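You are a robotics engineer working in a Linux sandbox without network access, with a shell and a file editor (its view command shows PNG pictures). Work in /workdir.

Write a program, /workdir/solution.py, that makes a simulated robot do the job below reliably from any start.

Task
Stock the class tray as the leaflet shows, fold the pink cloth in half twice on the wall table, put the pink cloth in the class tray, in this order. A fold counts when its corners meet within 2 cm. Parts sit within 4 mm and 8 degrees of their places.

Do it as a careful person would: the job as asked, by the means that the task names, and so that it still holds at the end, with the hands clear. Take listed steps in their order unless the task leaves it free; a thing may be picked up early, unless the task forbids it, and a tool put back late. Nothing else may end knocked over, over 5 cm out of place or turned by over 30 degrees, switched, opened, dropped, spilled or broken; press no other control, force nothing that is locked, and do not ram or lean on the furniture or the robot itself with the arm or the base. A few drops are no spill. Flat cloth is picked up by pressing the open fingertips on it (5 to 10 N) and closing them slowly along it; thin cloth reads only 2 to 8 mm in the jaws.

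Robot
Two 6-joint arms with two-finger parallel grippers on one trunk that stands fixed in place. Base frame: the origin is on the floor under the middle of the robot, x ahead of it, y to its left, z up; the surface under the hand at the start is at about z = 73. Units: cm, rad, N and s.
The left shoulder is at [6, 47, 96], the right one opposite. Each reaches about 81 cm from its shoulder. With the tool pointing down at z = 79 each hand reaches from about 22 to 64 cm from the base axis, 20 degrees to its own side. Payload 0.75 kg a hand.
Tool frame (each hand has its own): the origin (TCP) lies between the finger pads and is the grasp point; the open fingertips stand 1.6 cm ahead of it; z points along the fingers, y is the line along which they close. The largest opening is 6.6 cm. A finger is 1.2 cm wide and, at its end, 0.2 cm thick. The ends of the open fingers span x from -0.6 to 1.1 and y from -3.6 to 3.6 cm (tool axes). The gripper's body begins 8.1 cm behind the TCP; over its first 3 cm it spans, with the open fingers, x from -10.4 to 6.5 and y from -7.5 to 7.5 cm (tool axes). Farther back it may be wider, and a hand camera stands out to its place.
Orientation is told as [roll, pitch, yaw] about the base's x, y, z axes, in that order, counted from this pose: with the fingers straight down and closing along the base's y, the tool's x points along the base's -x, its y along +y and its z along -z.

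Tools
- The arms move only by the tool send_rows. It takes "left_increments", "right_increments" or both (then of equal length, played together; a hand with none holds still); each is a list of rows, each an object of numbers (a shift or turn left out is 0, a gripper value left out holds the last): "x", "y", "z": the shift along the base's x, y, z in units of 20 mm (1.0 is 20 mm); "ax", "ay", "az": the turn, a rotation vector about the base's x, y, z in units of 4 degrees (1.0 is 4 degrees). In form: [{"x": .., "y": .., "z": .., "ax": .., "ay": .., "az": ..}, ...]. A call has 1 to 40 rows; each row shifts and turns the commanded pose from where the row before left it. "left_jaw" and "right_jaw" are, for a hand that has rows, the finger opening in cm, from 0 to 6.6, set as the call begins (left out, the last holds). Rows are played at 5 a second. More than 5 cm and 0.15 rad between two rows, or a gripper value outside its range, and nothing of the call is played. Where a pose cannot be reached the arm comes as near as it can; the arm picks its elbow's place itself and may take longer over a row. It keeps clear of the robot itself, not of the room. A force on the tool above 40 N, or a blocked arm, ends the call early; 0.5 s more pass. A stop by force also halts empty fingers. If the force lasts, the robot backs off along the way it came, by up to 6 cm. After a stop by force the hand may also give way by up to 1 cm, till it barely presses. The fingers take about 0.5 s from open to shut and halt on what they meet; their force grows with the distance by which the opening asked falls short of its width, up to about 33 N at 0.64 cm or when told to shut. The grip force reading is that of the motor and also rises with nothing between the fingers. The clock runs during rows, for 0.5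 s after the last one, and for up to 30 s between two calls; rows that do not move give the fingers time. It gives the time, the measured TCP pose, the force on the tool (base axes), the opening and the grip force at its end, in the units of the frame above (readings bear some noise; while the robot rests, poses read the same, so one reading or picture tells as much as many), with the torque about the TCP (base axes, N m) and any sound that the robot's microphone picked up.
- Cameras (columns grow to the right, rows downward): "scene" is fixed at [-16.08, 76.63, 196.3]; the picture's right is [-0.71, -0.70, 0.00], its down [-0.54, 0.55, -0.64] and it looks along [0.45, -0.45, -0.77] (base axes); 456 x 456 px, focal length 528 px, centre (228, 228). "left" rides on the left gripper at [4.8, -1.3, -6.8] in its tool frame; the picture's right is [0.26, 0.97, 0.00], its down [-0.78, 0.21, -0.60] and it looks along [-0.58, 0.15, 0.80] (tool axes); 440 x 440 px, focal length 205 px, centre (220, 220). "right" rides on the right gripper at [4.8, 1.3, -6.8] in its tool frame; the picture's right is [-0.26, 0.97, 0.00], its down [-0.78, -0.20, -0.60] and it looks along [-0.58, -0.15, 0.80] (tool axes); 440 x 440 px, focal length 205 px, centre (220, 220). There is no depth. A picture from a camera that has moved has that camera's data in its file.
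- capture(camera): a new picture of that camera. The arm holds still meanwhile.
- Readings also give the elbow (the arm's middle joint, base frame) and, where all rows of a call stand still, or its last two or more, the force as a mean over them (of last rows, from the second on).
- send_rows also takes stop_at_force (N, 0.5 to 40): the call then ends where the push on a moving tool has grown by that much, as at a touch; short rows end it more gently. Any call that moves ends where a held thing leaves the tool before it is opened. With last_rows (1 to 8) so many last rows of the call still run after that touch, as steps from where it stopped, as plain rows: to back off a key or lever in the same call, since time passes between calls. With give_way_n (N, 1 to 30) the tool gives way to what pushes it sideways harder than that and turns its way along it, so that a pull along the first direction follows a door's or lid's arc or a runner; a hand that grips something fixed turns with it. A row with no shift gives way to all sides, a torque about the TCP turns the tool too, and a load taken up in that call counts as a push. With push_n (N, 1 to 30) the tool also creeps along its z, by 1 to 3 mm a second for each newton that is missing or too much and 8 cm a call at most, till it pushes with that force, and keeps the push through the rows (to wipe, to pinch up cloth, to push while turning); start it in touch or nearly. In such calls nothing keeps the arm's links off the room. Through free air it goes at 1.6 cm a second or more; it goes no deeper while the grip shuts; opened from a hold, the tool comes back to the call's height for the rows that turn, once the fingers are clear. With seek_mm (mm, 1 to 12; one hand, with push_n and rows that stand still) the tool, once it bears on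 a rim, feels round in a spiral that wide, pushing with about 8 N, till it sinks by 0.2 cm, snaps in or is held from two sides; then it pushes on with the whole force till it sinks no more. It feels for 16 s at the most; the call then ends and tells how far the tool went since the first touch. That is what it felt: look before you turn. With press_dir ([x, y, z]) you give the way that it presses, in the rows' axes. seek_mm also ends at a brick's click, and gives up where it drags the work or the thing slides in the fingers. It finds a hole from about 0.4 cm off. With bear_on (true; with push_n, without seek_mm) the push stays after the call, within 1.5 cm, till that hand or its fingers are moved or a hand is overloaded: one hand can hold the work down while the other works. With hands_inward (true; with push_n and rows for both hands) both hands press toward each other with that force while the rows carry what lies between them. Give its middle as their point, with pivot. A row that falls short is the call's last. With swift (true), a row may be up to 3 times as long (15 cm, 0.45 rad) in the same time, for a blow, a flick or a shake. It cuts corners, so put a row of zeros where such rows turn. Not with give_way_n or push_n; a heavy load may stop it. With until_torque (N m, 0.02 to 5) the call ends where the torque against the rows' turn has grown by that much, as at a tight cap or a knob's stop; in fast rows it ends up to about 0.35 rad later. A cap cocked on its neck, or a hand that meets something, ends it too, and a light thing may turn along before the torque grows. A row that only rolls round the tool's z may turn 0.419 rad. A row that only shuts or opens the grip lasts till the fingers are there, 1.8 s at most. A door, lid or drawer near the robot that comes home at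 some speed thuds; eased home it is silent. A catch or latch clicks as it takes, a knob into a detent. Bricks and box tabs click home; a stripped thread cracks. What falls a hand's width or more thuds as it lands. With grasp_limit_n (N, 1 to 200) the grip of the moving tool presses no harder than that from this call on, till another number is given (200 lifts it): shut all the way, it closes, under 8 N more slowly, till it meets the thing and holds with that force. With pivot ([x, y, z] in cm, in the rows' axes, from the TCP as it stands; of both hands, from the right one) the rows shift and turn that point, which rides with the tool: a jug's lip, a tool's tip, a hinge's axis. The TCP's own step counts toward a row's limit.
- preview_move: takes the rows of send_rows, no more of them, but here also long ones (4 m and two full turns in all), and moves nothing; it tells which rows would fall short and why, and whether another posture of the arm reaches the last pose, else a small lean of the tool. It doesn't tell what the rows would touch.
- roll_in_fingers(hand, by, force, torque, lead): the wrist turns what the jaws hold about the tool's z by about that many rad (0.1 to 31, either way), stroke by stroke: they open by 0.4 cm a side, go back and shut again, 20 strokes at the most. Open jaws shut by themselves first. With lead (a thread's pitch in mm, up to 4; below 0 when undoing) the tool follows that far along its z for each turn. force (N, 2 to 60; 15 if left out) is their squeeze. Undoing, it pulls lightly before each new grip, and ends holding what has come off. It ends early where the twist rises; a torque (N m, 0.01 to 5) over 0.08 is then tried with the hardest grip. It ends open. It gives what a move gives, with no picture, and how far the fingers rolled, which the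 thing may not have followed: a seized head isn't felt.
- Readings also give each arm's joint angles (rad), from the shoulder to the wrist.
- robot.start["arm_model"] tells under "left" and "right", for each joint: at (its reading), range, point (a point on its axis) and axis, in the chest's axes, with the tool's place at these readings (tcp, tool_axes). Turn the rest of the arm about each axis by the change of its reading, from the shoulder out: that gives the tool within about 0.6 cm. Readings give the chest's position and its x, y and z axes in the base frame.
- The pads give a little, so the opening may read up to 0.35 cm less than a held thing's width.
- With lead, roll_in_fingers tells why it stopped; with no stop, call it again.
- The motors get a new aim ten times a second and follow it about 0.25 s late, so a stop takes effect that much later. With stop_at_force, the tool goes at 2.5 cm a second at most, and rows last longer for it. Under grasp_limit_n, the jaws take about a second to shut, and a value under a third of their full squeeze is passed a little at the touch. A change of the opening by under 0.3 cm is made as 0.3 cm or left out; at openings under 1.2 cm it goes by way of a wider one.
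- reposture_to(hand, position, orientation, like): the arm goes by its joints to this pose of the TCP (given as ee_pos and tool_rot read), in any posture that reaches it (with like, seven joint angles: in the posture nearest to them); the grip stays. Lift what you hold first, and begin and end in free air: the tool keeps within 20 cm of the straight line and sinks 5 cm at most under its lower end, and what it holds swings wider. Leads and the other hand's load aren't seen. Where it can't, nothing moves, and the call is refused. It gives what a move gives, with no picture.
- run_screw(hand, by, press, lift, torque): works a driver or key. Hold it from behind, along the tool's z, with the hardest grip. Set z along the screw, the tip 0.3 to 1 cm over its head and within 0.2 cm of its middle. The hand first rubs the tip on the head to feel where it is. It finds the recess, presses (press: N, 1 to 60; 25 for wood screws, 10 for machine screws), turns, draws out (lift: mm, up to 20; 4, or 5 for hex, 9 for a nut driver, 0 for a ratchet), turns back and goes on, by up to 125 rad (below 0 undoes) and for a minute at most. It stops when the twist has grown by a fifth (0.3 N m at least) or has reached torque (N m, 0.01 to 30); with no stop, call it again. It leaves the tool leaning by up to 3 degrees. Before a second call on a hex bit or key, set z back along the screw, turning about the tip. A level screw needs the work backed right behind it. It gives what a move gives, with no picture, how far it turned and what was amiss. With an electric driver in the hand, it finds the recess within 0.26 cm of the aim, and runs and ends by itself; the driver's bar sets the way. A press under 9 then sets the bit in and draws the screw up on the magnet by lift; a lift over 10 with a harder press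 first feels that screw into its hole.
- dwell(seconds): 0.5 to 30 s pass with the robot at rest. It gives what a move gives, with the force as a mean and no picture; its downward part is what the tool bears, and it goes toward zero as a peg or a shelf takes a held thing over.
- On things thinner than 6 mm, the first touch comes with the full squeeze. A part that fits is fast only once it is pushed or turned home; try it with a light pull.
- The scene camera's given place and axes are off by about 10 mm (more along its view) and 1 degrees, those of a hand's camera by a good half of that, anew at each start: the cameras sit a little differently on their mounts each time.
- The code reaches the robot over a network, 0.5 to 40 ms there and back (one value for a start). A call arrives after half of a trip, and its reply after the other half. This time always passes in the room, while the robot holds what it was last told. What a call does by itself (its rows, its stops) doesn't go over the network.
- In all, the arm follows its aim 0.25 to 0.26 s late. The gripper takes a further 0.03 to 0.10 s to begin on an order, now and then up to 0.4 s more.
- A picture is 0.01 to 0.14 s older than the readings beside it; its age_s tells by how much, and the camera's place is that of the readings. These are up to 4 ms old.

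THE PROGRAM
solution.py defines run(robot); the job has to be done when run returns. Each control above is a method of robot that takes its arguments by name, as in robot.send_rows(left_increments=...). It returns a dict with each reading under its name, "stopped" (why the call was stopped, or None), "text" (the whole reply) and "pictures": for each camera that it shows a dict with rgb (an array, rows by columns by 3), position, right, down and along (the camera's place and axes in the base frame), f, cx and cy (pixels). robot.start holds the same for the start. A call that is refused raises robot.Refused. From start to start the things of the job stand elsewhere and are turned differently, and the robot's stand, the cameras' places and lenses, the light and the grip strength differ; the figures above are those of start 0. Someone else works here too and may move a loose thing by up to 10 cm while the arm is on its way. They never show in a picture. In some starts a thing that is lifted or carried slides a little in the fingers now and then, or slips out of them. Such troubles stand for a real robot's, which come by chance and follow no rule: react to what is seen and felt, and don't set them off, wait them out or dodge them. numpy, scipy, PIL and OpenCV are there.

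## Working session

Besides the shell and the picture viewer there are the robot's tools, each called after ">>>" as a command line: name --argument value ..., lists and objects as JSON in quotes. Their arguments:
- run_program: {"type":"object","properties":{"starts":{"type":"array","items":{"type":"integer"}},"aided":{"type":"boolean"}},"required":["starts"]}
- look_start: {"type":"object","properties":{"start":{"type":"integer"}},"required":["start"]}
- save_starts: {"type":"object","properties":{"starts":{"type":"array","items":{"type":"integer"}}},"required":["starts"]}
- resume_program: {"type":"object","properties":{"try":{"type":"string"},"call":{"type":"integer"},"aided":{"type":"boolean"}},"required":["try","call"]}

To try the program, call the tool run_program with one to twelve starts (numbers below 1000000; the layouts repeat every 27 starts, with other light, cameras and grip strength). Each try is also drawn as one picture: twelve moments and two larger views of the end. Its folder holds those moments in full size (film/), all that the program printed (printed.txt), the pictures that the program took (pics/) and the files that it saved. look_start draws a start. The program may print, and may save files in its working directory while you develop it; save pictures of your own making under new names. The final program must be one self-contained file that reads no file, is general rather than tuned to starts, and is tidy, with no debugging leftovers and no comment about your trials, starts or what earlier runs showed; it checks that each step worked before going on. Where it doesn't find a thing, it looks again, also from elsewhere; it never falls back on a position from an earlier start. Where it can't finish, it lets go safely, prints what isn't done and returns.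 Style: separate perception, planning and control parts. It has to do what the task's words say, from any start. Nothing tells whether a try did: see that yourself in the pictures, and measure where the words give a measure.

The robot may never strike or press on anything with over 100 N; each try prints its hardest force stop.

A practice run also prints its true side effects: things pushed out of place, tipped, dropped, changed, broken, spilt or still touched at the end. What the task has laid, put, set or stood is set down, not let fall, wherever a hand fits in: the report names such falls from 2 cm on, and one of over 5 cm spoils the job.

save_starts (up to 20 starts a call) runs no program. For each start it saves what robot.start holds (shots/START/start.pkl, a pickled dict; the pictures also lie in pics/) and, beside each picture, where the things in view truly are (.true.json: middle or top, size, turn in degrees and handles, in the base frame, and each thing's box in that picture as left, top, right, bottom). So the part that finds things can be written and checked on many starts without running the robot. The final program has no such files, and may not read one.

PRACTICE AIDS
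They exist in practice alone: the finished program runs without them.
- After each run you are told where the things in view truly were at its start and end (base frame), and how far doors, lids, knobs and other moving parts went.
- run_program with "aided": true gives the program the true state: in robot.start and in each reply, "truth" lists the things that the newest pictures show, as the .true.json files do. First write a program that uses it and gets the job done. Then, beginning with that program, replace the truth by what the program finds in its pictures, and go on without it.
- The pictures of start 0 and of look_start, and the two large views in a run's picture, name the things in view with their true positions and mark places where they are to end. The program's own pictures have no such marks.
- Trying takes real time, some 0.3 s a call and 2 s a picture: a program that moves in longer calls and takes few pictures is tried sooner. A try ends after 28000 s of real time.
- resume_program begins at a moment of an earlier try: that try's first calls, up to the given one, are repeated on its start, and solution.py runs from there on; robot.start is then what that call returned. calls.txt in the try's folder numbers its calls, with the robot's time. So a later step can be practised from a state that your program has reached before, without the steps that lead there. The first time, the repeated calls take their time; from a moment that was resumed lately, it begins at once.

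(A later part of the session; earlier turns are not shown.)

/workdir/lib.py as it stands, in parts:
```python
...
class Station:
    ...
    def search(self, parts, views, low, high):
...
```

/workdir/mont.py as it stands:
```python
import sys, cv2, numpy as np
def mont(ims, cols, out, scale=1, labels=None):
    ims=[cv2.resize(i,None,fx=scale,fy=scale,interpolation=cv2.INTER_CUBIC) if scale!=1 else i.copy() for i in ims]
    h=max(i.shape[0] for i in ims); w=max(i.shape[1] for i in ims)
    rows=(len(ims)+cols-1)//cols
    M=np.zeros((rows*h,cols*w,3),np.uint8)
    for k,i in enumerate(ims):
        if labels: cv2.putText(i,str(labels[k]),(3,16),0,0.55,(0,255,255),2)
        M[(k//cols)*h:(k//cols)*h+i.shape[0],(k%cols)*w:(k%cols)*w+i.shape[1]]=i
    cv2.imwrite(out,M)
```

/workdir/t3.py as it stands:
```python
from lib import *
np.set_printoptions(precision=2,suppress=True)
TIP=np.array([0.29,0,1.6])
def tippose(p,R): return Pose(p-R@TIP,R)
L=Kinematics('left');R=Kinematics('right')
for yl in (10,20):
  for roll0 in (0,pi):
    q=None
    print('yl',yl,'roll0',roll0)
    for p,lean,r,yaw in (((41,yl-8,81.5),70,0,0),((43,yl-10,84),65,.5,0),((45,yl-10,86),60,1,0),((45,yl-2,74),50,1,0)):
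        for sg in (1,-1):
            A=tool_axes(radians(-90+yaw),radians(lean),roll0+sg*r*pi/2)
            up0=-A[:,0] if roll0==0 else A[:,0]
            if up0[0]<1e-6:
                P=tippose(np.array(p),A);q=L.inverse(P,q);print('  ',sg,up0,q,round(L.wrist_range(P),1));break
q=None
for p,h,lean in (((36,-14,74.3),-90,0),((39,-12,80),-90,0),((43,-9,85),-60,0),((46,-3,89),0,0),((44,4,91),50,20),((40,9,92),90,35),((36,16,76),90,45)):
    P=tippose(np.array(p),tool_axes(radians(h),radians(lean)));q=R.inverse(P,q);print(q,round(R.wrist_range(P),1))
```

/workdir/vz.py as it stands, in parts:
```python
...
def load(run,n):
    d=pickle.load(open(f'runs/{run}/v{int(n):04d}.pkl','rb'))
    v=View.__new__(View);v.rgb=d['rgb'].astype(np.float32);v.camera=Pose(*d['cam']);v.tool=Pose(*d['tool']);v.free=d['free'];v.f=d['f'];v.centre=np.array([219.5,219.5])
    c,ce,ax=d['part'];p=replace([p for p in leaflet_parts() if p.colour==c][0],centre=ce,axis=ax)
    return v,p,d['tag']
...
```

```bash
cd /workdir && for s in 7 20 10; do echo "== $s"; sed -n '/DONE pink tube/,$p' runs/076_start$s/out.txt | grep -vE "tilt|led |packet \[|cloth \[" | cut -c1-200; done
```

```text
== 7
DONE pink tube 530 670.30 34.1 27.9 73.1 | 33.8 -6.1 73.1 | 61.5 -5.4 73.1 | 61.2 26.7 73.1 spread 43.1
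  541 aim [  nan   nan   nan   nan -0.29  0.22  0.01  0.06] T 34.1 27.9 73.1 | 33.8 -6.1 73.1 | 61.5 -5.4 73.1 | 61.2 26.7 73.1 spread 43.1
  544 aim [0.1  0.61 0.45 0.37 0.98 1.06 0.27 1.23] T 34.1 27.9 73.1 | 33.8 -6.1 73.1 | 61.5 -5.4 73.1 | 61.2 26.7 73.1 spread 43.1
  grab [(array([ 0.25, -0.34,  0.11]), 0.29, 0), (array([-0.06,  0.81,  0.15]), 0.18, 6)]
P pinch 3.20 [ 2.2 -1.1  1.7 -1.6]
P tent [0.18, 0.18] [-0.44  0.15]
  LOST AIM right [-0.22 -2.06 -4.19 -0.    1.15  0.18] [ 0.79  0.89  0.71  0.02  1.45 -0.88]
P 565 f1 -1.3 17.7 -11.0 | -2.1 -16.1 -13.2 | 0.1 -17.3 -12.8 | -1.8 15.6 -14.1 spread 35.1 0.18 tip [ 0.31 14.8   0.43]
P 567 f1 16.6 0.3 -11.0 | -17.3 1.6 -12.4 | -17.9 -0.6 -12.5 | 14.6 0.5 -14.2 spread 34.5 0.18 tip [14.69  0.12 -0.04]
P 569 f1 17.1 11.5 -1.5 | -16.8 12.4 -1.6 | -17.6 11.5 -2.9 | 15.4 13.4 -1.4 spread 34.7 0.18 tip [14.5  -0.09  0.15]
  577 strip [24.78  2.43 59.29  3.31 58.49 18.39 24.39 15.7 ] T 58.5 16.8 73.1 | 24.7 16.1 72.6 | 24.2 15.2 71.3 | 56.6 18.7 73.2 spread 34.4
  missing -0.41
  scoop 0
P 582 under 31.3 1.7 0.1 | -2.7 0.9 0.1 | -3.0 -0.7 -1.8 | 29.4 3.6 0.2 spread 34.4 5.98 tip [-1.37 -3.76 -0.6 ] miss [-0.03  0.11 -0.14]
P 588 shut 31.2 1.7 0.1 | -1.7 0.0 3.5 | -2.7 -0.3 2.7 | 29.4 3.6 0.2 spread 34.1 0.22 tip [-0.36 -2.79  1.02]
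  591 free end [  nan   nan 53.84  3.93   nan   nan] T 52.9 17.3 73.1 | 44.5 15.2 84.2 | 45.2 13.5 85.2 | 51.0 19.1 73.2 spread 14.8
  593 corner [nan nan nan nan] T 54.1 17.4 73.4 | 50.1 20.5 76.4 | 52.2 20.2 76.4 | 52.2 19.5 73.2 spread 5.9
P 594 closed 1.1 -3.0 0.3 | -2.9 0.1 3.3 | -0.8 -0.2 3.3 | -0.8 -0.9 0.1 spread 5.9 0.22 tip [-2.   -3.28  1.24]
P 603 done 1.3 -2.9 -0.0 | -1.6 1.5 -0.0 | -0.2 0.7 0.3 | -0.7 -0.9 -0.0 spread 5.3 1.48 tip [-2.02  1.09 10.55]
packet size [-0.06  1.6 ]
DONE fold 608
KEPT 608
  clear 27.00 2.22 [ 1.25  1.04  1.14 -1.24  0.62  0.15]
  low [-0.05  0.15  0.29] [ -4.6 -15.7   7.3]
  under [-0.7   0.45  0.31] [ -8.2 -15.4   9.2]
P 613 under 17.5 6.5 -0.0 | 14.9 11.0 -0.0 | 16.3 10.1 0.3 | 15.7 8.6 -0.0 spread 5.2 6.59 tip [3.06 2.39 2.91]
P 620 spine 18.9 7.1 -0.0 | 16.3 11.5 -0.0 | 17.0 10.9 0.4 | 17.0 9.1 -0.0 spread 5.1 0.22 tip [2.64 1.38 1.5 ]
P 623 stow 1.2 21.2 -0.3 | 2.3 20.1 -0.3 | 3.0 19.5 -0.0 | 4.6 21.6 0.5 spread 3.5 0.22 tip [ 0.73 18.87 17.25]
P 625 stow 5.3 11.3 0.5 | 5.8 10.9 0.4 | 6.4 10.3 0.2 | 7.7 9.6 0.2 spread 3.0 0.22 tip [-0.33 -6.07  1.45]
stowed [-12.44  -7.87   2.06  -6.5    1.51  11.08 -13.81   9.51] 53.2 -16.0 73.9 | 53.7 -16.3 73.8 | 54.3 -16.9 73.6 | 55.6 -17.7 73.6 spread 3.0
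DONE stow 633
end 635 850.20 939.75 39.64
== 20
DONE pink tube 568 736.30 38.2 13.9 73.1 | 39.2 -20.0 73.1 | 66.8 -18.2 73.1 | 66.1 13.3 73.1 spread 43.0
  579 aim [  nan   nan   nan   nan -0.02 -0.02  0.12  0.04] T 38.2 13.9 73.1 | 39.2 -20.0 73.1 | 66.8 -18.2 73.1 | 66.1 13.3 73.1 spread 43.0
  582 aim [-0.03  0.   -0.05  0.04  0.04  0.21 -0.09 -0.1 ] T 38.2 13.9 73.1 | 39.2 -20.0 73.1 | 66.8 -18.2 73.1 | 66.1 13.3 73.1 spread 43.0
  grab [(array([ 0.14, -0.42, -0.26]), 0.22, 0), (array([0.53, 0.29, 0.14]), 0.2, 0)]
P pinch 3.20 [ 1.9 -1.9  2.3 -1.2]
P tent [0.2, 0.2] [ 0.13 -0.28]
P 601 f1 0.1 16.8 -10.2 | 1.2 -16.8 -12.7 | 2.4 -17.0 -12.5 | 0.1 15.7 -12.3 spread 34.0 0.20 tip [-0.78 14.5  -0.03]
  LOST AIM left [-0.51 -2.52 -3.96  5.23  2.82 -5.27] [ 0.52  0.61  1.39 -0.48  0.66  0.84]
P 603 f1 17.2 -2.2 -9.5 | -16.3 0.5 -10.5 | -17.4 -0.9 -10.8 | 15.4 -2.2 -13.8 spread 34.6 0.20 tip [14.42  0.55 -0.9 ]
P 605 f1 18.4 7.3 -1.2 | -15.2 12.1 -1.1 | -16.4 11.6 -1.5 | 16.9 11.1 -1.1 spread 35.1 0.20 tip [14.52 -0.13  0.05]
  613 strip [30.13  3.22 64.57  1.96 63.5  16.11 30.26 16.47] T 65.2 11.1 73.1 | 31.6 16.1 73.2 | 30.5 15.7 72.8 | 63.7 15.1 73.2 spread 35.0
  missing 0.46
  618 strip [29.33  2.9  64.2   1.66 63.08 15.78 29.94 16.25] T 64.6 11.1 73.1 | 31.1 16.0 73.2 | 30.0 15.6 72.3 | 63.1 15.0 73.2 spread 34.9
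  missing 0.14
  scoop 0
P 623 under 32.4 -4.6 0.1 | -1.2 0.3 0.2 | -2.2 -0.1 -0.8 | 30.8 -0.7 0.2 spread 34.9 6.01 tip [-1.62 -3.58 -0.76] miss [-0.28  0.28 -0.3 ]
P 629 shut 32.3 -4.6 0.1 | -0.5 -0.5 3.4 | -1.8 -0.8 2.8 | 30.7 -0.7 0.2 spread 34.4 0.20 tip [-0.27 -2.74  0.93]
  632 free end [52.46 18.05 54.55  4.17 54.22 14.48] T 54.9 13.8 73.1 | 44.5 15.0 83.6 | 45.4 13.4 85.0 | 52.9 17.5 73.2 spread 15.2
  634 corner [52.79 18.31  0.26  0.27] T 55.1 14.0 73.1 | 49.7 16.6 76.4 | 52.1 16.5 76.5 | 53.0 17.7 73.2 spread 6.8
P 636 closed 2.7 -3.8 -0.0 | -2.7 -1.3 3.2 | -0.3 -1.3 3.3 | 0.5 -0.2 0.1 spread 6.8 0.20 tip [-1.52 -3.15  1.  ]
P 645 done 2.8 -3.6 -0.0 | -1.1 0.1 -0.0 | 0.8 -0.5 0.1 | 0.6 0.0 -0.0 spread 5.4 1.47 tip [-1.05  1.21 10.39]
packet size [0.4  0.06]
DONE fold 650
KEPT 650
  clear 19.50 2.13 [ 1.26  1.05  1.12 -1.21  0.73  0.2 ]
  low [-0.09  0.09 -0.05] [ -4.8 -14.4   7.1]
  under [-0.13  0.1   0.05] [ -7.7 -18.5   7. ]
P 655 under 17.1 5.1 -0.0 | 13.4 8.9 -0.0 | 15.2 8.3 0.1 | 15.0 8.7 -0.0 spread 5.3 6.60 tip [3.85 1.53 2.64]
  JAM 0.84
  JAM 0.75
P 666 spine 17.6 5.1 -0.0 | 14.0 9.0 -0.0 | 15.4 8.5 0.1 | 15.5 8.8 -0.0 spread 5.3 0.73 tip [2.85 1.14 1.76]
P 669 stow -8.5 25.3 -0.0 | -8.4 17.9 -0.2 | 4.7 18.8 3.1 | 3.1 19.7 2.1 spread 15.0 0.18 tip [ 0.96 19.09 17.82]
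P 671 stow -6.6 15.3 -0.3 | -7.1 12.7 0.5 | 5.5 6.3 0.2 | 5.0 7.6 0.2 spread 15.1 0.18 tip [-0.41 -6.01  1.36]
stowed [-10.11  -8.45   1.29  -7.73  -0.39  14.92 -15.06  12.9 ] 41.5 -18.6 73.1 | 40.9 -21.2 73.9 | 53.5 -27.6 73.6 | 53.0 -26.3 73.6 spread 15.0
Traceback (most recent call last):
  File "solution.py", line 2444, in run
    try: go(robot)
         ~~^^^^^^^
  File "solution.py", line 2487, in go
    F.stow(c);say('DONE stow',robot.n)
    ~~~~~~^^^
  File "solution.py", line 2395, in stow
    raise Trouble("the cloth does not lie wholly in the tray's big compartment")
<run_path>.Trouble: the cloth does not lie wholly in the tray's big compartment

end 679 924.00 987.08 40.11
== 10
DONE pink tube 575 737.60 37.9 10.9 73.1 | 37.9 -22.9 73.1 | 65.6 -22.3 73.1 | 65.8 10.3 73.1 spread 43.4
  586 aim [  nan   nan   nan   nan  0.14  0.   -0.04 -0.16] T 37.9 10.9 73.1 | 37.9 -22.9 73.1 | 65.6 -22.3 73.1 | 65.8 10.3 73.1 spread 43.4
  589 aim [-0.05  0.04 -0.15  0.05 -0.17 -0.17  0.18  0.13] T 37.9 10.9 73.1 | 37.9 -22.9 73.1 | 65.6 -22.3 73.1 | 65.8 10.3 73.1 spread 43.4
  grab [(array([ 0.27, -0.51,  0.31]), 0.22, 3), (array([ 0.21,  0.25, -0.  ]), 0.18, 0)]
P pinch 3.20 [ 2.3 -1.8  1.8 -1.6]
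P tent [0.21, 0.18] [-0.16 -0.51]
P 613 f1 -1.5 16.4 -13.2 | 0.5 -17.3 -12.0 | 1.0 -16.4 -11.9 | 1.4 15.8 -11.9 spread 33.8 0.21 tip [-0.27 14.62 -0.44]
  LOST AIM left [-0.13 -2.71 -3.53  4.65  2.59 -5.1 ] [ 0.53  0.65  1.35 -0.53  0.66  0.82]
  LOST AIM right [ 1.18  1.48 -5.03 -0.97  2.33  0.91] [ 1.2   0.99  0.74 -0.02  0.58  1.15]
P 615 f1 16.1 -2.1 -12.4 | -17.1 0.1 -11.3 | -16.7 -1.4 -11.7 | 16.4 -2.3 -12.4 spread 33.6 0.21 tip [14.32  0.87 -0.73]
P 617 f1 17.8 10.6 -1.7 | -16.0 12.5 -1.6 | -15.7 10.6 -1.8 | 17.2 8.8 -1.7 spread 33.9 0.22 tip [14.52 -0.33  0.12]
  625 strip [29.33  2.47 63.23 -0.38 64.3  14.45 30.14 16.63] T 64.1 14.0 73.1 | 30.3 16.3 72.9 | 30.7 14.4 72.7 | 63.5 12.2 73.1 spread 33.9
  missing 0.34
  630 strip [28.14  2.67 61.86 -0.86 63.16 14.05 29.14 16.78] T 63.0 13.6 73.1 | 29.4 16.3 71.9 | 30.2 14.4 71.3 | 62.3 11.8 73.1 spread 33.7
  missing -0.66
  scoop 0
P 635 under 30.7 -2.6 0.1 | -2.9 0.1 -1.0 | -2.0 -1.8 -1.9 | 30.1 -4.4 0.1 spread 33.7 6.02 tip [-1.94 -3.54 -0.83] miss [-0.59  0.32 -0.37]
P 641 shut 30.6 -2.6 0.1 | -2.7 -0.7 3.5 | -0.5 -3.0 0.9 | 30.0 -4.4 0.1 spread 33.5 0.21 tip [-0.47 -2.82  1.12]
  644 free end [54.28 18.4  53.43  3.77   nan   nan] T 54.5 18.2 73.1 | 46.5 14.8 85.2 | 45.7 13.0 81.8 | 53.9 16.4 73.1 spread 14.9
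  646 corner [54.99 18.16  0.89  0.01] T 55.2 18.1 73.1 | 53.7 17.5 76.3 | 52.4 15.0 74.1 | 54.4 16.3 73.1 spread 4.3
P 648 closed 1.4 -0.4 -0.0 | 0.2 -0.9 3.3 | -1.0 -3.4 1.0 | 0.7 -2.2 -0.0 spread 4.0 0.19 tip [-1.7  -3.25  1.24]
P 657 done 1.7 -0.4 -0.0 | 1.4 1.0 -0.0 | 0.4 -2.0 1.7 | 0.9 -2.3 -0.0 spread 3.6 1.50 tip [-1.38  1.33 10.7 ]
packet size [0.72 1.19]
DONE fold 662
KEPT 662
  clear 29.50 3.54 [ 1.21  1.05  1.12 -1.25  0.56  0.1 ]
  low [-0.14  0.13  0.05] [ -6.6 -14.1   8.5]
  under [-0.36  0.21  0.07] [ -7.9 -17.1   8.3]
P 667 under 17.3 6.9 -0.0 | 17.2 8.3 -0.0 | 16.0 5.3 1.6 | 16.4 5.1 -0.0 spread 3.6 6.59 tip [3.32 2.29 2.67]
P 674 spine 18.1 7.2 -0.0 | 18.1 8.6 -0.0 | 16.8 5.8 1.6 | 17.3 5.3 -0.0 spread 3.5 0.22 tip [2.65 1.69 1.83]
P 677 stow 1.5 21.3 0.2 | 1.2 21.0 0.3 | 0.6 19.0 2.8 | 1.2 21.2 1.6 spread 3.6 0.22 tip [ 0.37 19.09 18.2 ]
P 679 stow 4.2 10.7 1.0 | 3.7 10.7 0.7 | 2.4 9.7 0.1 | 3.8 9.5 0.5 spread 2.2 0.22 tip [-0.06 -6.2   1.33]
stowed [-12.49  -8.15   2.24  -5.87  -1.01  11.47 -15.22   8.85] 54.5 -28.4 74.4 | 54.0 -28.4 74.2 | 52.7 -29.4 73.6 | 54.1 -29.6 74.0 spread 2.2
Traceback (most recent call last):
  File "solution.py", line 2444, in run
    try: go(robot)
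         ~~^^^^^^^
  File "solution.py", line 2487, in go
    F.stow(c);say('DONE stow',robot.n)
    ~~~~~~^^^
  File "solution.py", line 2395, in stow
    raise Trouble("the cloth does not lie wholly in the tray's big compartment")
<run_path>.Trouble: the cloth does not lie wholly in the tray's big compartment

end 687 928.90 1001.35 39.15
```

```bash
cd /workdir && cat md.py; ls runs/076_start7 | grep -E "d05[5-9]|d06" | tr '\n' ' '; ls runs/076_start7/film; ls runs/076_start7/pics | tail -30 | tr '\n' ' '
```

```text
import sys,glob,cv2,numpy as np
from mont import mont
# md.py run cols size n1 n2 ...  (crop: c0 c1 c2 c3 through env)
import os
run,cols,size=sys.argv[1],int(sys.argv[2]),int(sys.argv[3]);ims=[];L=[]
crop=list(map(int,os.environ.get('CROP','0 880 0 880').split()))
for n in sys.argv[4:]:
    r=run
    if ':' in n: r,n=n.split(':')
    im=cv2.imread(f'runs/{r}/d{int(n):04d}.jpg')[crop[0]:crop[1],crop[2]:crop[3]];ims.append(cv2.resize(im,None,fx=size/im.shape[1],fy=size/im.shape[1],interpolation=cv2.INTER_AREA));L.append(n)
mont(ims,cols,'v/m.png',1,L)
d0560.jpg d0565.jpg d0567.jpg d0569.jpg d0577.jpg d0582.jpg d0588.jpg d0591.jpg d0593.jpg d0594.jpg d0603.jpg d0606.jpg d0608.jpg d0613.jpg d0620.jpg d0623.jpg d0625.jpg d0631.jpg d0633.jpg 00_0s.png
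01_33s.png
02_69s.png
03_93s.png
04_136s.png
05_195s.png
06_276s.png
07_383s.png
08_532s.png
09_629s.png
10_737s.png
11_850s.png
629_left.json 629_left.png 634_left.json 634_left.png 640_left.json 640_left.png 643_left.json 643_left.png 645_left.json 645_left.png 646_left.json 646_left.png 656_left.json 656_left.png 659_right.json 659_right.png 661_right.json 661_right.png 666_right.json 666_right.png 673_right.json 673_right.png 677_right.json 677_right.png 679_right.json 679_right.png 685_right.json 685_right.png 687_right.json 687_right.png 
```

```bash
cd /workdir && python md.py 076_start7 4 440 565 567 569 577 076_start20:601 076_start20:603 076_start20:605 076_start20:613 076_start16:671 2>&1 | tail -3; grep -E "^P|strip" runs/076_start16/out.txt | cut -c1-150 | head -9
```

```text
    im=cv2.imread(f'runs/{r}/d{int(n):04d}.jpg')[crop[0]:crop[1],crop[2]:crop[3]];ims.append(cv2.resize(im,None,fx=size/im.shape[1],fy=size/im.shape[1],interpolation=cv2.INTER_AREA));L.append(n)
       ~~~~~~~~~~~~~~~~~~~~~~~~~~~~~~~~~~~~~~~~~^^^^^^^^^^^^^^^^^^^^^^^^^^^^^^^^^
TypeError: 'NoneType' object is not subscriptable
strip [34.76 -2.   73.  ] 4.51 36.8 23.1 73.1 | 36.7 -10.2 73.1 | 64.4 -9.6 73.1 | 64.6 22.5 73.1 spread 43.0
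strip [35.65 -2.   73.  ] 6.30 39.0 23.5 73.1 | 38.4 -10.5 73.1 | 66.1 -10.4 73.1 | 66.6 22.3 73.1 spread 43.4
P pinch 3.20 [ 1.8 -1.7  2.1 -1.5]
P tent [0.19, 0.19] [-0.76 -0.02]
P 673 f1 -1.0 17.0 -12.5 | -0.3 -16.5 -12.5 | 0.1 -16.2 -12.4 | -0.5 16.6 -12.5 spread 33.5 0.19 tip [-0.28 14.77 -0.11]
P 675 f1 16.6 1.0 -11.5 | -16.9 2.1 -12.0 | -16.5 -0.9 -12.5 | 16.1 0.7 -11.7 spread 33.5 0.19 tip [14.73  0.22  0.1 ]
P 677 f1 17.3 10.2 -1.5 | -16.2 12.3 -1.4 | -16.1 11.8 -1.6 | 16.7 10.0 -1.5 spread 33.6 0.22 tip [14.78 -0.1  -0.28]
  685 strip [29.7   2.07 63.46 -1.05 64.76 13.26 31.22 16.16] T 64.4 13.5 73.1 | 30.9 16.4 73.1 | 31.1 15.9 72.9 | 63.8 13.4 73.1 spread 33.6
  690 strip [27.47  2.56 61.2  -1.73 62.85 12.59 29.95 16.33] T 62.5 12.9 73.1 | 29.3 16.4 71.8 | 29.6 16.0 71.5 | 61.9 12.8 73.1 spread 33.4
```

```bash
cd /workdir && python md.py 076_start7 4 440 560 565 567 569 076_start20:601 076_start20:603 076_start20:605 076_start20:613 076_start16:673 076_start16:675 076_start16:677 577 2>&1 | tail -3
```

```text
(no output)
```

View /workdir/v/m.png

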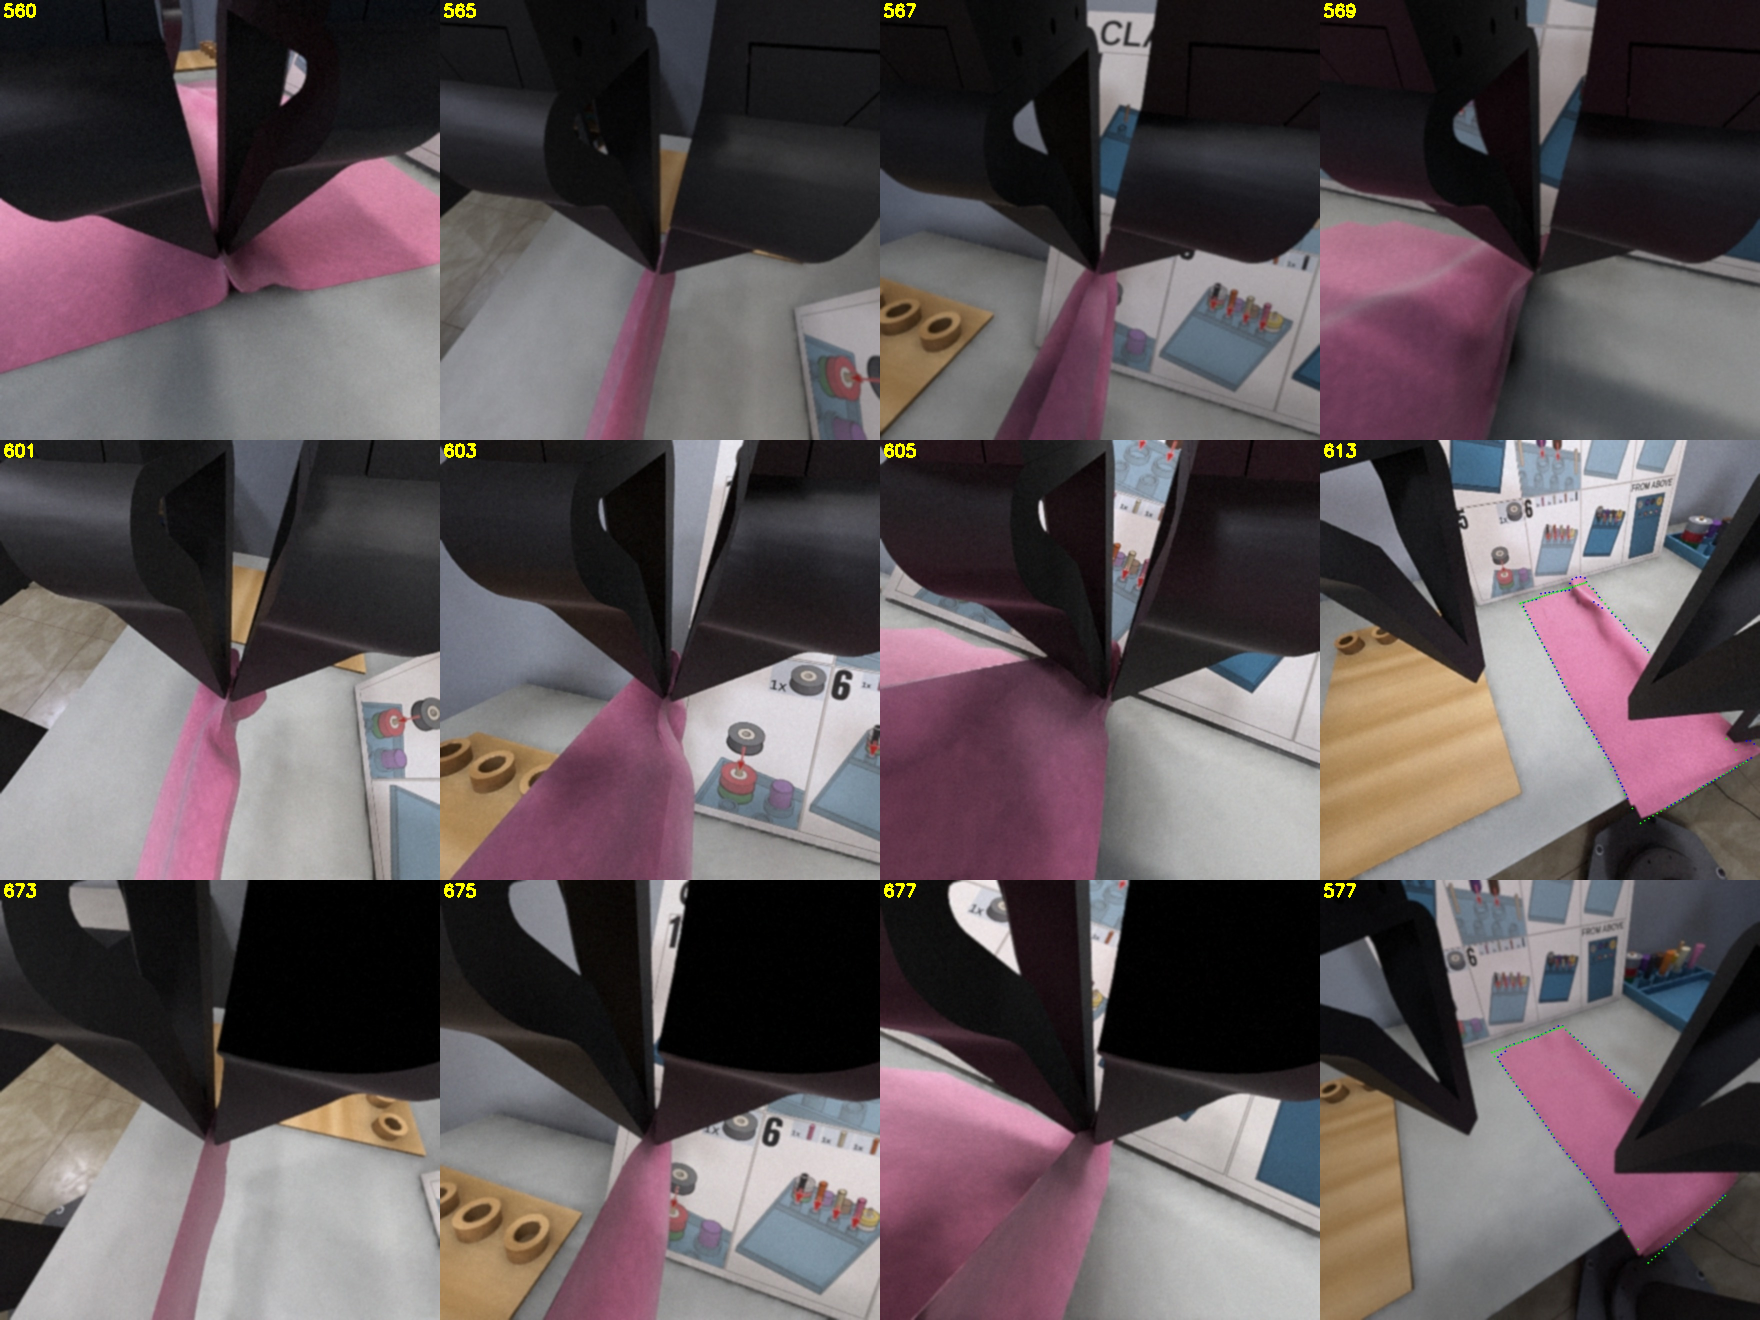

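```bash
cd /workdir && for s in 0 6 2 13 23 5; do echo "== $s"; sed -n '/DONE pink tube/,$p' runs/076_start$s/out.txt | grep -E "^P|grab" | grep -v "under 1" | cut -c1-135; done
```

```text
== 0
  grab [(array([ 0.29, -0.44, -0.03]), 0.15, 0), (array([ 0.19,  0.28, -0.01]), 0.19, 0)]
P pinch 3.20 [ 1.8 -1.5  2.  -1.6]
P tent [0.15, 0.19] [0.5  0.14]
P 619 f1 0.8 17.3 -11.8 | -0.3 -16.6 -12.6 | 1.2 -16.5 -12.0 | 1.4 16.6 -11.9 spread 33.9 0.15 tip [ 0.61 14.55  0.62]
P 621 f1 16.7 1.3 -12.0 | -16.8 1.4 -11.0 | -16.8 -1.4 -11.6 | 16.5 0.9 -12.3 spread 33.6 0.15 tip [14.49  0.75 -0.36]
P 623 f1 17.3 11.7 -1.7 | -16.6 12.3 -1.7 | -16.6 10.7 -2.0 | 16.4 11.1 -1.7 spread 33.9 0.15 tip [14.56 -0.32  0.01]
P 636 under 31.7 -0.7 0.1 | -2.2 0.5 -0.4 | -2.1 -1.1 -0.7 | 30.9 -1.3 0.1 spread 33.9 5.98 tip [-1.56 -3.81 -0.61] miss [-0.23  0.06 -
P 642 shut 31.6 -0.8 0.1 | -1.6 -0.2 3.4 | -1.7 -1.4 2.1 | 30.8 -1.4 0.1 spread 33.4 0.19 tip [-0.16 -2.64  1.07]
P 649 closed 1.6 1.9 -0.0 | -0.5 0.5 3.0 | 1.0 -0.8 2.4 | 0.8 1.2 -0.0 spread 3.9 0.19 tip [-0.87 -2.26  1.1 ]
P 658 done 1.7 1.8 -0.0 | 1.0 1.4 0.1 | 1.9 -0.5 0.2 | 0.9 1.2 -0.0 spread 2.3 1.49 tip [-0.61  2.2  10.33]
P 675 spine 16.1 9.5 -0.0 | 15.6 9.1 0.1 | 16.4 7.2 0.3 | 15.3 8.9 -0.0 spread 2.3 0.25 tip [2.75 1.18 1.66]
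P 678 stow 3.4 20.1 1.1 | 2.5 20.5 1.6 | 2.1 20.5 2.1 | 3.5 20.7 2.1 spread 1.7 0.25 tip [ 0.91 19.08 17.42]
P 680 stow 6.2 8.5 -0.0 | 4.8 8.3 -0.0 | 3.2 7.8 -0.0 | 6.2 7.8 0.1 spread 3.1 0.25 tip [-0.18 -6.16  1.43]
== 6
  grab [(array([ 0.28, -0.61, -0.13]), 0.2, 0), (array([-0.06,  0.33, -0.3 ]), 0.2, 0)]
P pinch 3.20 [ 1.6 -1.7  1.6 -2.3]
P tent [0.2, 0.2] [0.49 1.33]
P 577 f1 0.9 16.0 -12.6 | -1.5 -17.1 -10.7 | 0.7 -17.2 -11.7 | 1.5 16.0 -12.5 spread 33.3 0.20 tip [ 0.06 14.37 -0.  ]
P 579 f1 17.0 -0.1 -11.4 | -16.5 1.3 -10.5 | -16.5 -0.6 -12.3 | 16.8 -1.3 -11.9 spread 33.5 0.20 tip [14.34  0.38 -0.02]
P 581 f1 17.7 9.6 -1.3 | -16.2 10.9 -1.4 | -15.9 11.7 -1.7 | 17.4 9.8 -1.3 spread 33.9 0.20 tip [14.48 -0.12  0.05]
P 594 under 31.0 -2.4 0.1 | -2.7 -1.1 -0.9 | -2.1 -0.4 -1.4 | 30.8 -2.0 0.1 spread 33.7 6.01 tip [-1.72 -3.57 -0.79] miss [-0.37  0.29 
P 600 shut 31.0 -2.4 0.1 | -2.5 -1.5 2.6 | -1.8 -1.0 2.4 | 30.8 -2.1 0.1 spread 33.6 0.20 tip [-0.22 -2.71  1.02]
P 606 closed 0.7 0.0 -0.0 | -0.3 -1.3 2.4 | -0.4 -1.4 3.3 | 0.3 0.2 -0.0 spread 3.7 0.20 tip [-2.32 -3.    1.27]
P 615 done 0.7 0.0 0.1 | 1.5 -1.6 0.1 | 1.2 -1.0 0.5 | 0.3 0.2 -0.0 spread 2.2 1.48 tip [-1.89  1.18 10.86]
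P 632 spine 17.9 6.5 0.1 | 18.9 4.8 -0.0 | 18.3 5.7 0.3 | 17.6 6.8 -0.0 spread 2.4 0.23 tip [2.89 0.91 1.53]
P 635 stow 0.3 20.0 0.9 | -1.3 20.8 1.0 | -1.1 19.5 1.8 | 1.2 19.9 1.6 spread 2.7 0.23 tip [-2.18 18.92 17.55]
P 637 stow 3.8 10.4 0.6 | 2.0 10.4 0.7 | 2.3 9.3 0.6 | 4.9 9.7 0.6 spread 3.0 0.23 tip [ 0.63 -6.22  1.34]
== 2
  grab [(array([ 0.14, -0.13,  0.14]), 0.19, 0), (array([-0.12,  0.37,  0.2 ]), 0.19, 0)]
P pinch 3.20 [ 1.7 -1.4  1.4 -1.9]
P tent [0.19, 0.19] [ 0.9  -0.48]
P 663 f1 0.8 16.1 -12.8 | -3.5 -17.2 -12.0 | 2.3 -17.4 -11.8 | 1.3 15.8 -12.9 spread 33.6 0.19 tip [ 0.32 14.6  -0.06]
P 665 f1 17.5 0.6 -11.5 | -16.2 0.5 -12.7 | -16.1 -1.7 -12.9 | 17.0 -1.4 -12.1 spread 33.7 0.19 tip [14.6   0.43  0.12]
P 667 f1 18.0 8.7 -1.3 | -15.6 12.1 -1.2 | -15.9 11.3 -1.5 | 17.4 8.9 -1.3 spread 34.0 0.19 tip [14.62 -0.36  0.06]
P 680 under 32.1 -3.0 0.1 | -1.6 0.1 0.0 | -1.7 -0.6 -0.2 | 31.6 -2.8 0.1 spread 33.9 6.00 tip [-1.48 -3.71 -0.58] miss [-0.14  0.16 -0
P 686 shut 32.0 -3.0 0.1 | -0.8 -0.8 3.3 | -1.1 -1.2 2.6 | 31.5 -2.8 0.1 spread 33.2 0.19 tip [-0.32 -2.81  1.2 ]
P 692 closed 0.2 -0.2 -0.0 | -2.8 -0.7 3.0 | -1.6 -1.3 2.7 | -0.4 -0.1 -0.0 spread 4.3 0.19 tip [-2.64 -2.96  1.29]
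P 701 done 0.3 -0.3 -0.0 | -0.6 0.4 -0.0 | -0.1 -0.6 0.2 | -0.3 -0.1 -0.0 spread 1.1 1.49 tip [-2.13  1.71 10.89]
P 718 spine 17.6 5.7 -0.0 | 16.9 6.4 -0.0 | 17.1 5.7 0.2 | 17.1 5.9 -0.0 spread 1.0 0.34 tip [2.8  1.29 1.71]
P 721 stow -0.2 20.6 1.6 | -0.1 20.4 2.0 | -0.3 19.9 2.3 | 0.2 20.6 2.2 spread 1.0 0.34 tip [-1.13 18.76 17.74]
P 723 stow 2.5 8.6 0.1 | 2.4 8.3 0.0 | 2.1 7.9 -0.1 | 3.0 8.1 0.1 spread 0.9 0.36 tip [ 0.35 -5.98  1.33]
== 13
  grab [(array([ 0.67, -0.65,  0.41]), 0.2, 0), (array([ 0.12,  0.22, -0.08]), 0.16, 0)]
P pinch 3.20 [ 2.5 -1.1  1.6 -1.6]
P tent [0.2, 0.16] [ 0.03 -0.13]
P 622 f1 -0.0 16.9 -13.0 | -0.6 -16.9 -12.5 | 0.2 -16.5 -12.4 | 0.4 16.5 -13.0 spread 33.8 0.20 tip [ 0.23 14.78  0.  ]
P 624 f1 17.1 0.6 -12.0 | -16.8 1.8 -12.1 | -16.6 -0.1 -12.6 | 16.3 -1.4 -12.4 spread 33.9 0.20 tip [14.63  0.25 -0.06]
P 626 f1 18.0 9.3 -1.4 | -15.7 12.8 -1.4 | -15.6 12.3 -1.5 | 17.3 9.4 -1.4 spread 33.9 0.20 tip [14.78 -0.34 -0.06]
P 644 under 31.0 -3.1 0.1 | -2.5 0.4 -0.9 | -2.3 -0.1 -1.2 | 30.4 -3.0 0.1 spread 33.7 6.00 tip [-1.79 -3.54 -0.87] miss [-0.45  0.33 -
P 650 shut 30.9 -3.1 0.1 | -2.3 -0.9 3.4 | -2.2 -1.0 2.4 | 30.3 -3.0 0.1 spread 33.4 0.20 tip [-0.39 -2.94  1.16]
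P 657 closed 1.1 -1.0 -0.0 | -0.8 -1.0 2.5 | -0.4 -1.7 2.8 | 0.4 -0.9 -0.0 spread 3.3 0.16 tip [-2.15 -3.85  1.09]
P 666 done 1.3 -0.6 -0.0 | 0.4 -0.1 0.1 | 1.0 -0.7 0.5 | 0.6 -0.4 -0.0 spread 1.0 1.48 tip [-1.52  0.17 10.78]
P 683 spine 17.3 5.5 -0.0 | 16.8 6.0 0.1 | 17.2 5.4 0.5 | 16.6 5.7 -0.0 spread 0.8 0.24 tip [2.81 1.24 1.93]
P 686 stow 1.1 18.6 2.1 | 0.9 18.4 2.2 | 1.8 18.1 2.6 | 1.5 19.0 2.7 spread 1.0 0.24 tip [ 0.93 18.87 18.01]
P 688 stow 4.0 8.9 0.5 | 3.3 8.8 0.3 | 3.7 8.2 0.3 | 4.2 8.4 0.5 spread 1.0 0.24 tip [-0.35 -6.2   1.49]
== 23
  grab [(array([ 0.34, -0.4 , -0.13]), 0.18, 0), (array([0.2 , 0.68, 0.  ]), 0.2, 5)]
P pinch 3.20 [ 2.  -1.6  2.  -1.5]
P tent [0.18, 0.2] [-0.17  0.02]
P 613 f1 0.4 17.7 -11.8 | -0.8 -15.9 -13.3 | -0.1 -15.6 -13.1 | 1.1 17.1 -11.8 spread 33.7 0.18 tip [ 0.64 14.91  0.66]
P 615 f1 17.1 1.5 -11.7 | -16.7 1.5 -11.8 | -16.4 0.1 -12.5 | 16.7 1.3 -11.8 spread 33.8 0.18 tip [14.72  0.38  0.01]
P 617 f1 18.0 10.1 -1.5 | -15.8 12.3 -1.3 | -15.7 11.6 -1.6 | 17.4 9.8 -1.5 spread 33.9 0.18 tip [14.78 -0.15 -0.02]
P 635 under 31.1 -1.9 0.1 | -2.6 0.5 -0.7 | -2.3 0.0 -0.8 | 30.5 -2.2 0.1 spread 33.8 5.96 tip [-1.52 -3.59 -0.6 ] miss [-0.18  0.29 -0
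P 641 shut 30.9 -1.9 0.1 | -2.4 -0.2 3.0 | -2.3 -0.5 2.2 | 30.3 -2.2 0.1 spread 33.5 0.20 tip [-0.51 -2.63  0.88]
P 648 closed 0.5 0.7 -0.0 | -0.9 -0.2 2.9 | -0.4 -0.8 3.0 | 0.0 0.4 -0.0 spread 3.5 0.20 tip [-1.86 -2.87  1.1 ]
P 657 done 0.5 0.7 -0.0 | 0.3 0.6 0.2 | 0.7 -0.2 0.3 | 0.0 0.4 -0.0 spread 1.0 1.50 tip [-1.77  1.44 10.61]
P 675 spine 16.6 7.8 0.1 | 16.7 7.5 0.1 | 16.6 7.3 0.3 | 16.1 7.4 -0.0 spread 0.6 0.29 tip [2.66 1.26 1.76]
P 678 stow 3.8 20.4 2.3 | 3.1 20.1 2.2 | 3.5 20.0 2.6 | 3.7 20.5 2.9 spread 1.0 0.26 tip [ 0.72 19.21 17.84]
P 680 stow 5.2 8.7 0.5 | 4.8 8.5 0.4 | 5.0 8.2 0.4 | 5.0 8.4 0.6 spread 0.5 0.26 tip [-0.27 -6.    1.43]
== 5
  grab [(array([ 0.09, -0.27, -0.06]), 0.2, 0), (array([0.32, 0.31, 0.59]), 0.19, 9)]
P pinch 3.20 [ 1.7 -1.9  2.1 -1.4]
P tent [0.19, 0.19] [-0.27 -0.22]
P 626 f1 0.2 16.7 -12.2 | -0.3 -16.7 -13.3 | 0.6 -16.5 -13.2 | 0.6 16.3 -12.3 spread 33.4 0.19 tip [ 0.   14.9   0.18]
P 628 f1 17.2 0.3 -11.2 | -16.3 1.4 -12.9 | -16.3 -0.3 -13.3 | 16.7 -0.6 -11.6 spread 33.6 0.20 tip [14.84  0.19  0.2 ]
P 630 f1 17.6 8.8 -1.5 | -15.8 12.4 -1.3 | -16.0 11.8 -1.6 | 17.0 9.0 -1.5 spread 33.7 0.20 tip [14.79 -0.11 -0.46]
P 648 under 30.3 -3.9 0.1 | -3.0 -0.1 -1.0 | -2.9 -0.7 -1.6 | 29.7 -3.6 0.1 spread 33.5 5.98 tip [-1.55 -3.59 -0.72] miss [-0.22  0.28 
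P 654 shut 30.2 -3.9 0.1 | -2.4 -0.5 3.3 | -2.2 -0.8 2.5 | 29.7 -3.6 0.1 spread 32.9 0.19 tip [-0.26 -2.67  0.98]
P 661 closed 0.8 0.1 -0.0 | -1.0 -0.3 3.1 | -0.7 -1.0 3.3 | 0.2 0.3 -0.0 spread 3.8 0.19 tip [-2.04 -2.78  1.24]
P 670 done 1.2 -0.8 -0.0 | 0.8 0.5 -0.0 | 1.1 -0.2 0.3 | 0.6 -0.5 -0.0 spread 1.4 1.50 tip [-1.62  1.88 10.73]
P 688 spine 16.9 5.8 -0.0 | 16.6 7.0 -0.0 | 16.8 6.4 0.2 | 16.3 6.1 -0.0 spread 1.2 0.31 tip [2.77 1.24 1.49]
P 691 stow 0.3 20.2 1.9 | 0.4 20.2 1.8 | 0.9 19.7 2.3 | 0.6 20.3 2.5 spread 0.9 0.27 tip [-0.88 18.76 17.91]
P 693 stow 3.5 8.5 -0.0 | 4.0 8.5 -0.1 | 4.2 7.9 -0.2 | 3.6 8.1 -0.0 spread 0.9 0.27 tip [ 0.58 -6.2   1.58]
```

```bash
cd /workdir && for s in 0 6 10 2; do ls runs/076_start$s | grep -E "^d0[0-9]+.jpg" | tail -9 | tr '\n' ' '; echo; done; python md.py 076_start0 5 380 663 668 678 680 688 076_start6:620 076_start6:625 076_start6:635 076_start6:637 076_start6:645 076_start2:706 076_start2:711 076_start2:721 076_start2:723 076_start2:731
```

```text
d0658.jpg d0661.jpg d0663.jpg d0668.jpg d0675.jpg d0678.jpg d0680.jpg d0686.jpg d0688.jpg 
d0615.jpg d0618.jpg d0620.jpg d0625.jpg d0632.jpg d0635.jpg d0637.jpg d0643.jpg d0645.jpg 
d0657.jpg d0660.jpg d0662.jpg d0667.jpg d0674.jpg d0677.jpg d0679.jpg d0685.jpg d0687.jpg 
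d0701.jpg d0704.jpg d0706.jpg d0711.jpg d0718.jpg d0721.jpg d0723.jpg d0729.jpg d0731.jpg 
```

View /workdir/v/m.png

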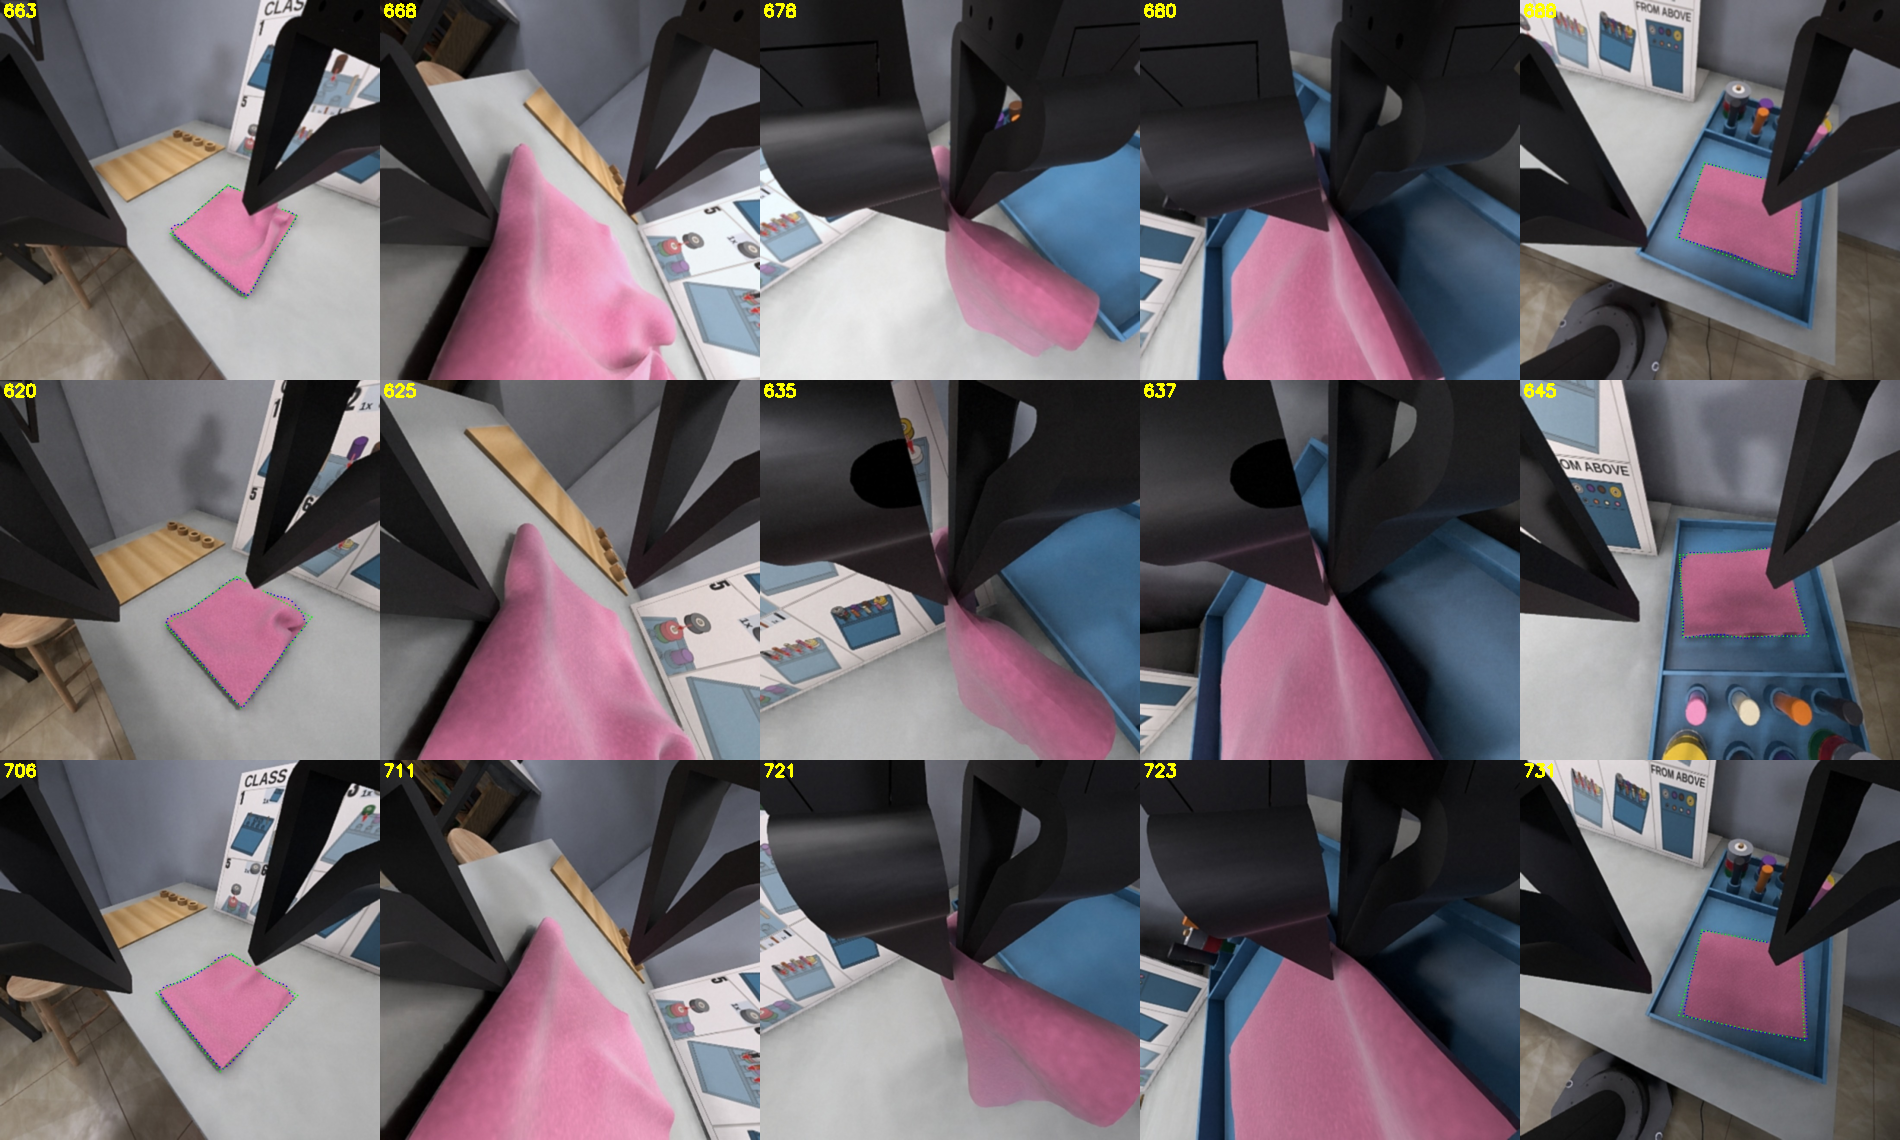

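```bash
cd /workdir && cat > t46.py <<'E'
import sys,re,glob,cv2,numpy as np,json,os
from mont import mont
run=sys.argv[1];ims=[];L=[]
for s in sys.argv[2:]:
    d=f'runs/{run}_start{s}';T=open(d+'/out.txt').read()
    n=int(re.search(r'P (\d+) f1',T).group(1))
    pk=sorted(int(os.path.basename(f)[1:5]) for f in glob.glob(d+'/d0*.jpg'))
    m=max(k for k in pk if k<n)
    pics=sorted(glob.glob(d+'/pics/*_right.png'),key=lambda f:int(os.path.basename(f).split('_')[0]))
    import pickle
    v=pickle.load(open(f'{d}/v{m:04d}.pkl','rb'))['rgb'].astype(np.float32)
    best=min(range(len(pics)),key=lambda i:abs(cv2.resize(cv2.imread(pics[i])[...,::-1].astype(np.float32),v.shape[1::-1])[::8,::8].mean(2)/1-v[::8,::8].mean(2)).mean())
    for f in pics[best:best+2]:
        im=cv2.imread(f)[::-1,::-1][190:370,130:310];ims.append(cv2.resize(im,None,fx=2,fy=2,interpolation=cv2.INTER_CUBIC));L.append(s)
mont(ims,6,'v/m.png',1,L)
E
python t46.py 076 0 6 10 2 13 16 23 5 7; cat exp/t3.py
```

```text
_play=play
def play(rows,jaw=None,**o):
    r=_play(rows,jaw,**o)
    if G.get('watch'): say('   ',G['r'].n,''.join(a.side[0] for a in rows),'push' if 'push_n' in o else '    ',*[x for a,p in zip(G['arms'],G['watch']) for x in (a.pose(TIP)-p(TIP),f'{a.force[2]:.0f}',a.aim_known)])
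    return r
def go(robot):
    st=Station(robot);L,R=G['arms']=st.arms
    for arm in st.arms: arm.jump(look_pose(arm,*PARKING))
    lv,rv=st.calibrate();c=find_cloth(lv+rv)
    xf=32.25 if int(os.getcwd().split('start')[-1])%27 in(0,1,2,4,5,9,10,14,15,16,17,18,20,23,24,26) else 27.25
    st.room=G['room']=Room(np.array([xf,-45,73]),np.array([xf+47.5,55,73]),None,None);st.note_cloth(lv+rv)
    F=Folder(st);F.draw_near();P=F.aim_pinches();keep(st,F,P);c0=own()
    say('lean',[round(degrees(acos(-p.R[2,2]))) for p in P],[a.kinematics.inverse(p)[1:3] for a,p in zip(st.arms,P)],'aimed off',[p(TIP)[0]-c0[i,0].mean() for p,i in zip(P,([0,3],[1,2]))])
    G['watch']=P
    F.touch_down(P,PINCH_OPENING,10);level_fingertips(st.arms,10)
    R.look();say('P pressed',(own()-c0)[[0,3,1,2],0])
    press({arm:[{}]*10 for arm in st.arms},10,jaw=0.0,grasp_limit_n=7.5)
    play({arm:[{}]*3 for arm in st.arms},0.0,grasp_limit_n=200)
    R.look();dbg(None,'',None);say('P pinch',(own()-c0)[[0,3,1,2],0],L.width,R.width);G['watch']=None
    F.lift_off(3);glide(st.arms,[p.shifted(5*UP) for p in P],1.0)
    R.look();dbg(None,'',None);c=own();say('P tent',[(c[i,0].mean()-a.pose(TIP)[0])*2 for a,i in zip(st.arms,([0,3],[1,2]))],fm(c))
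```

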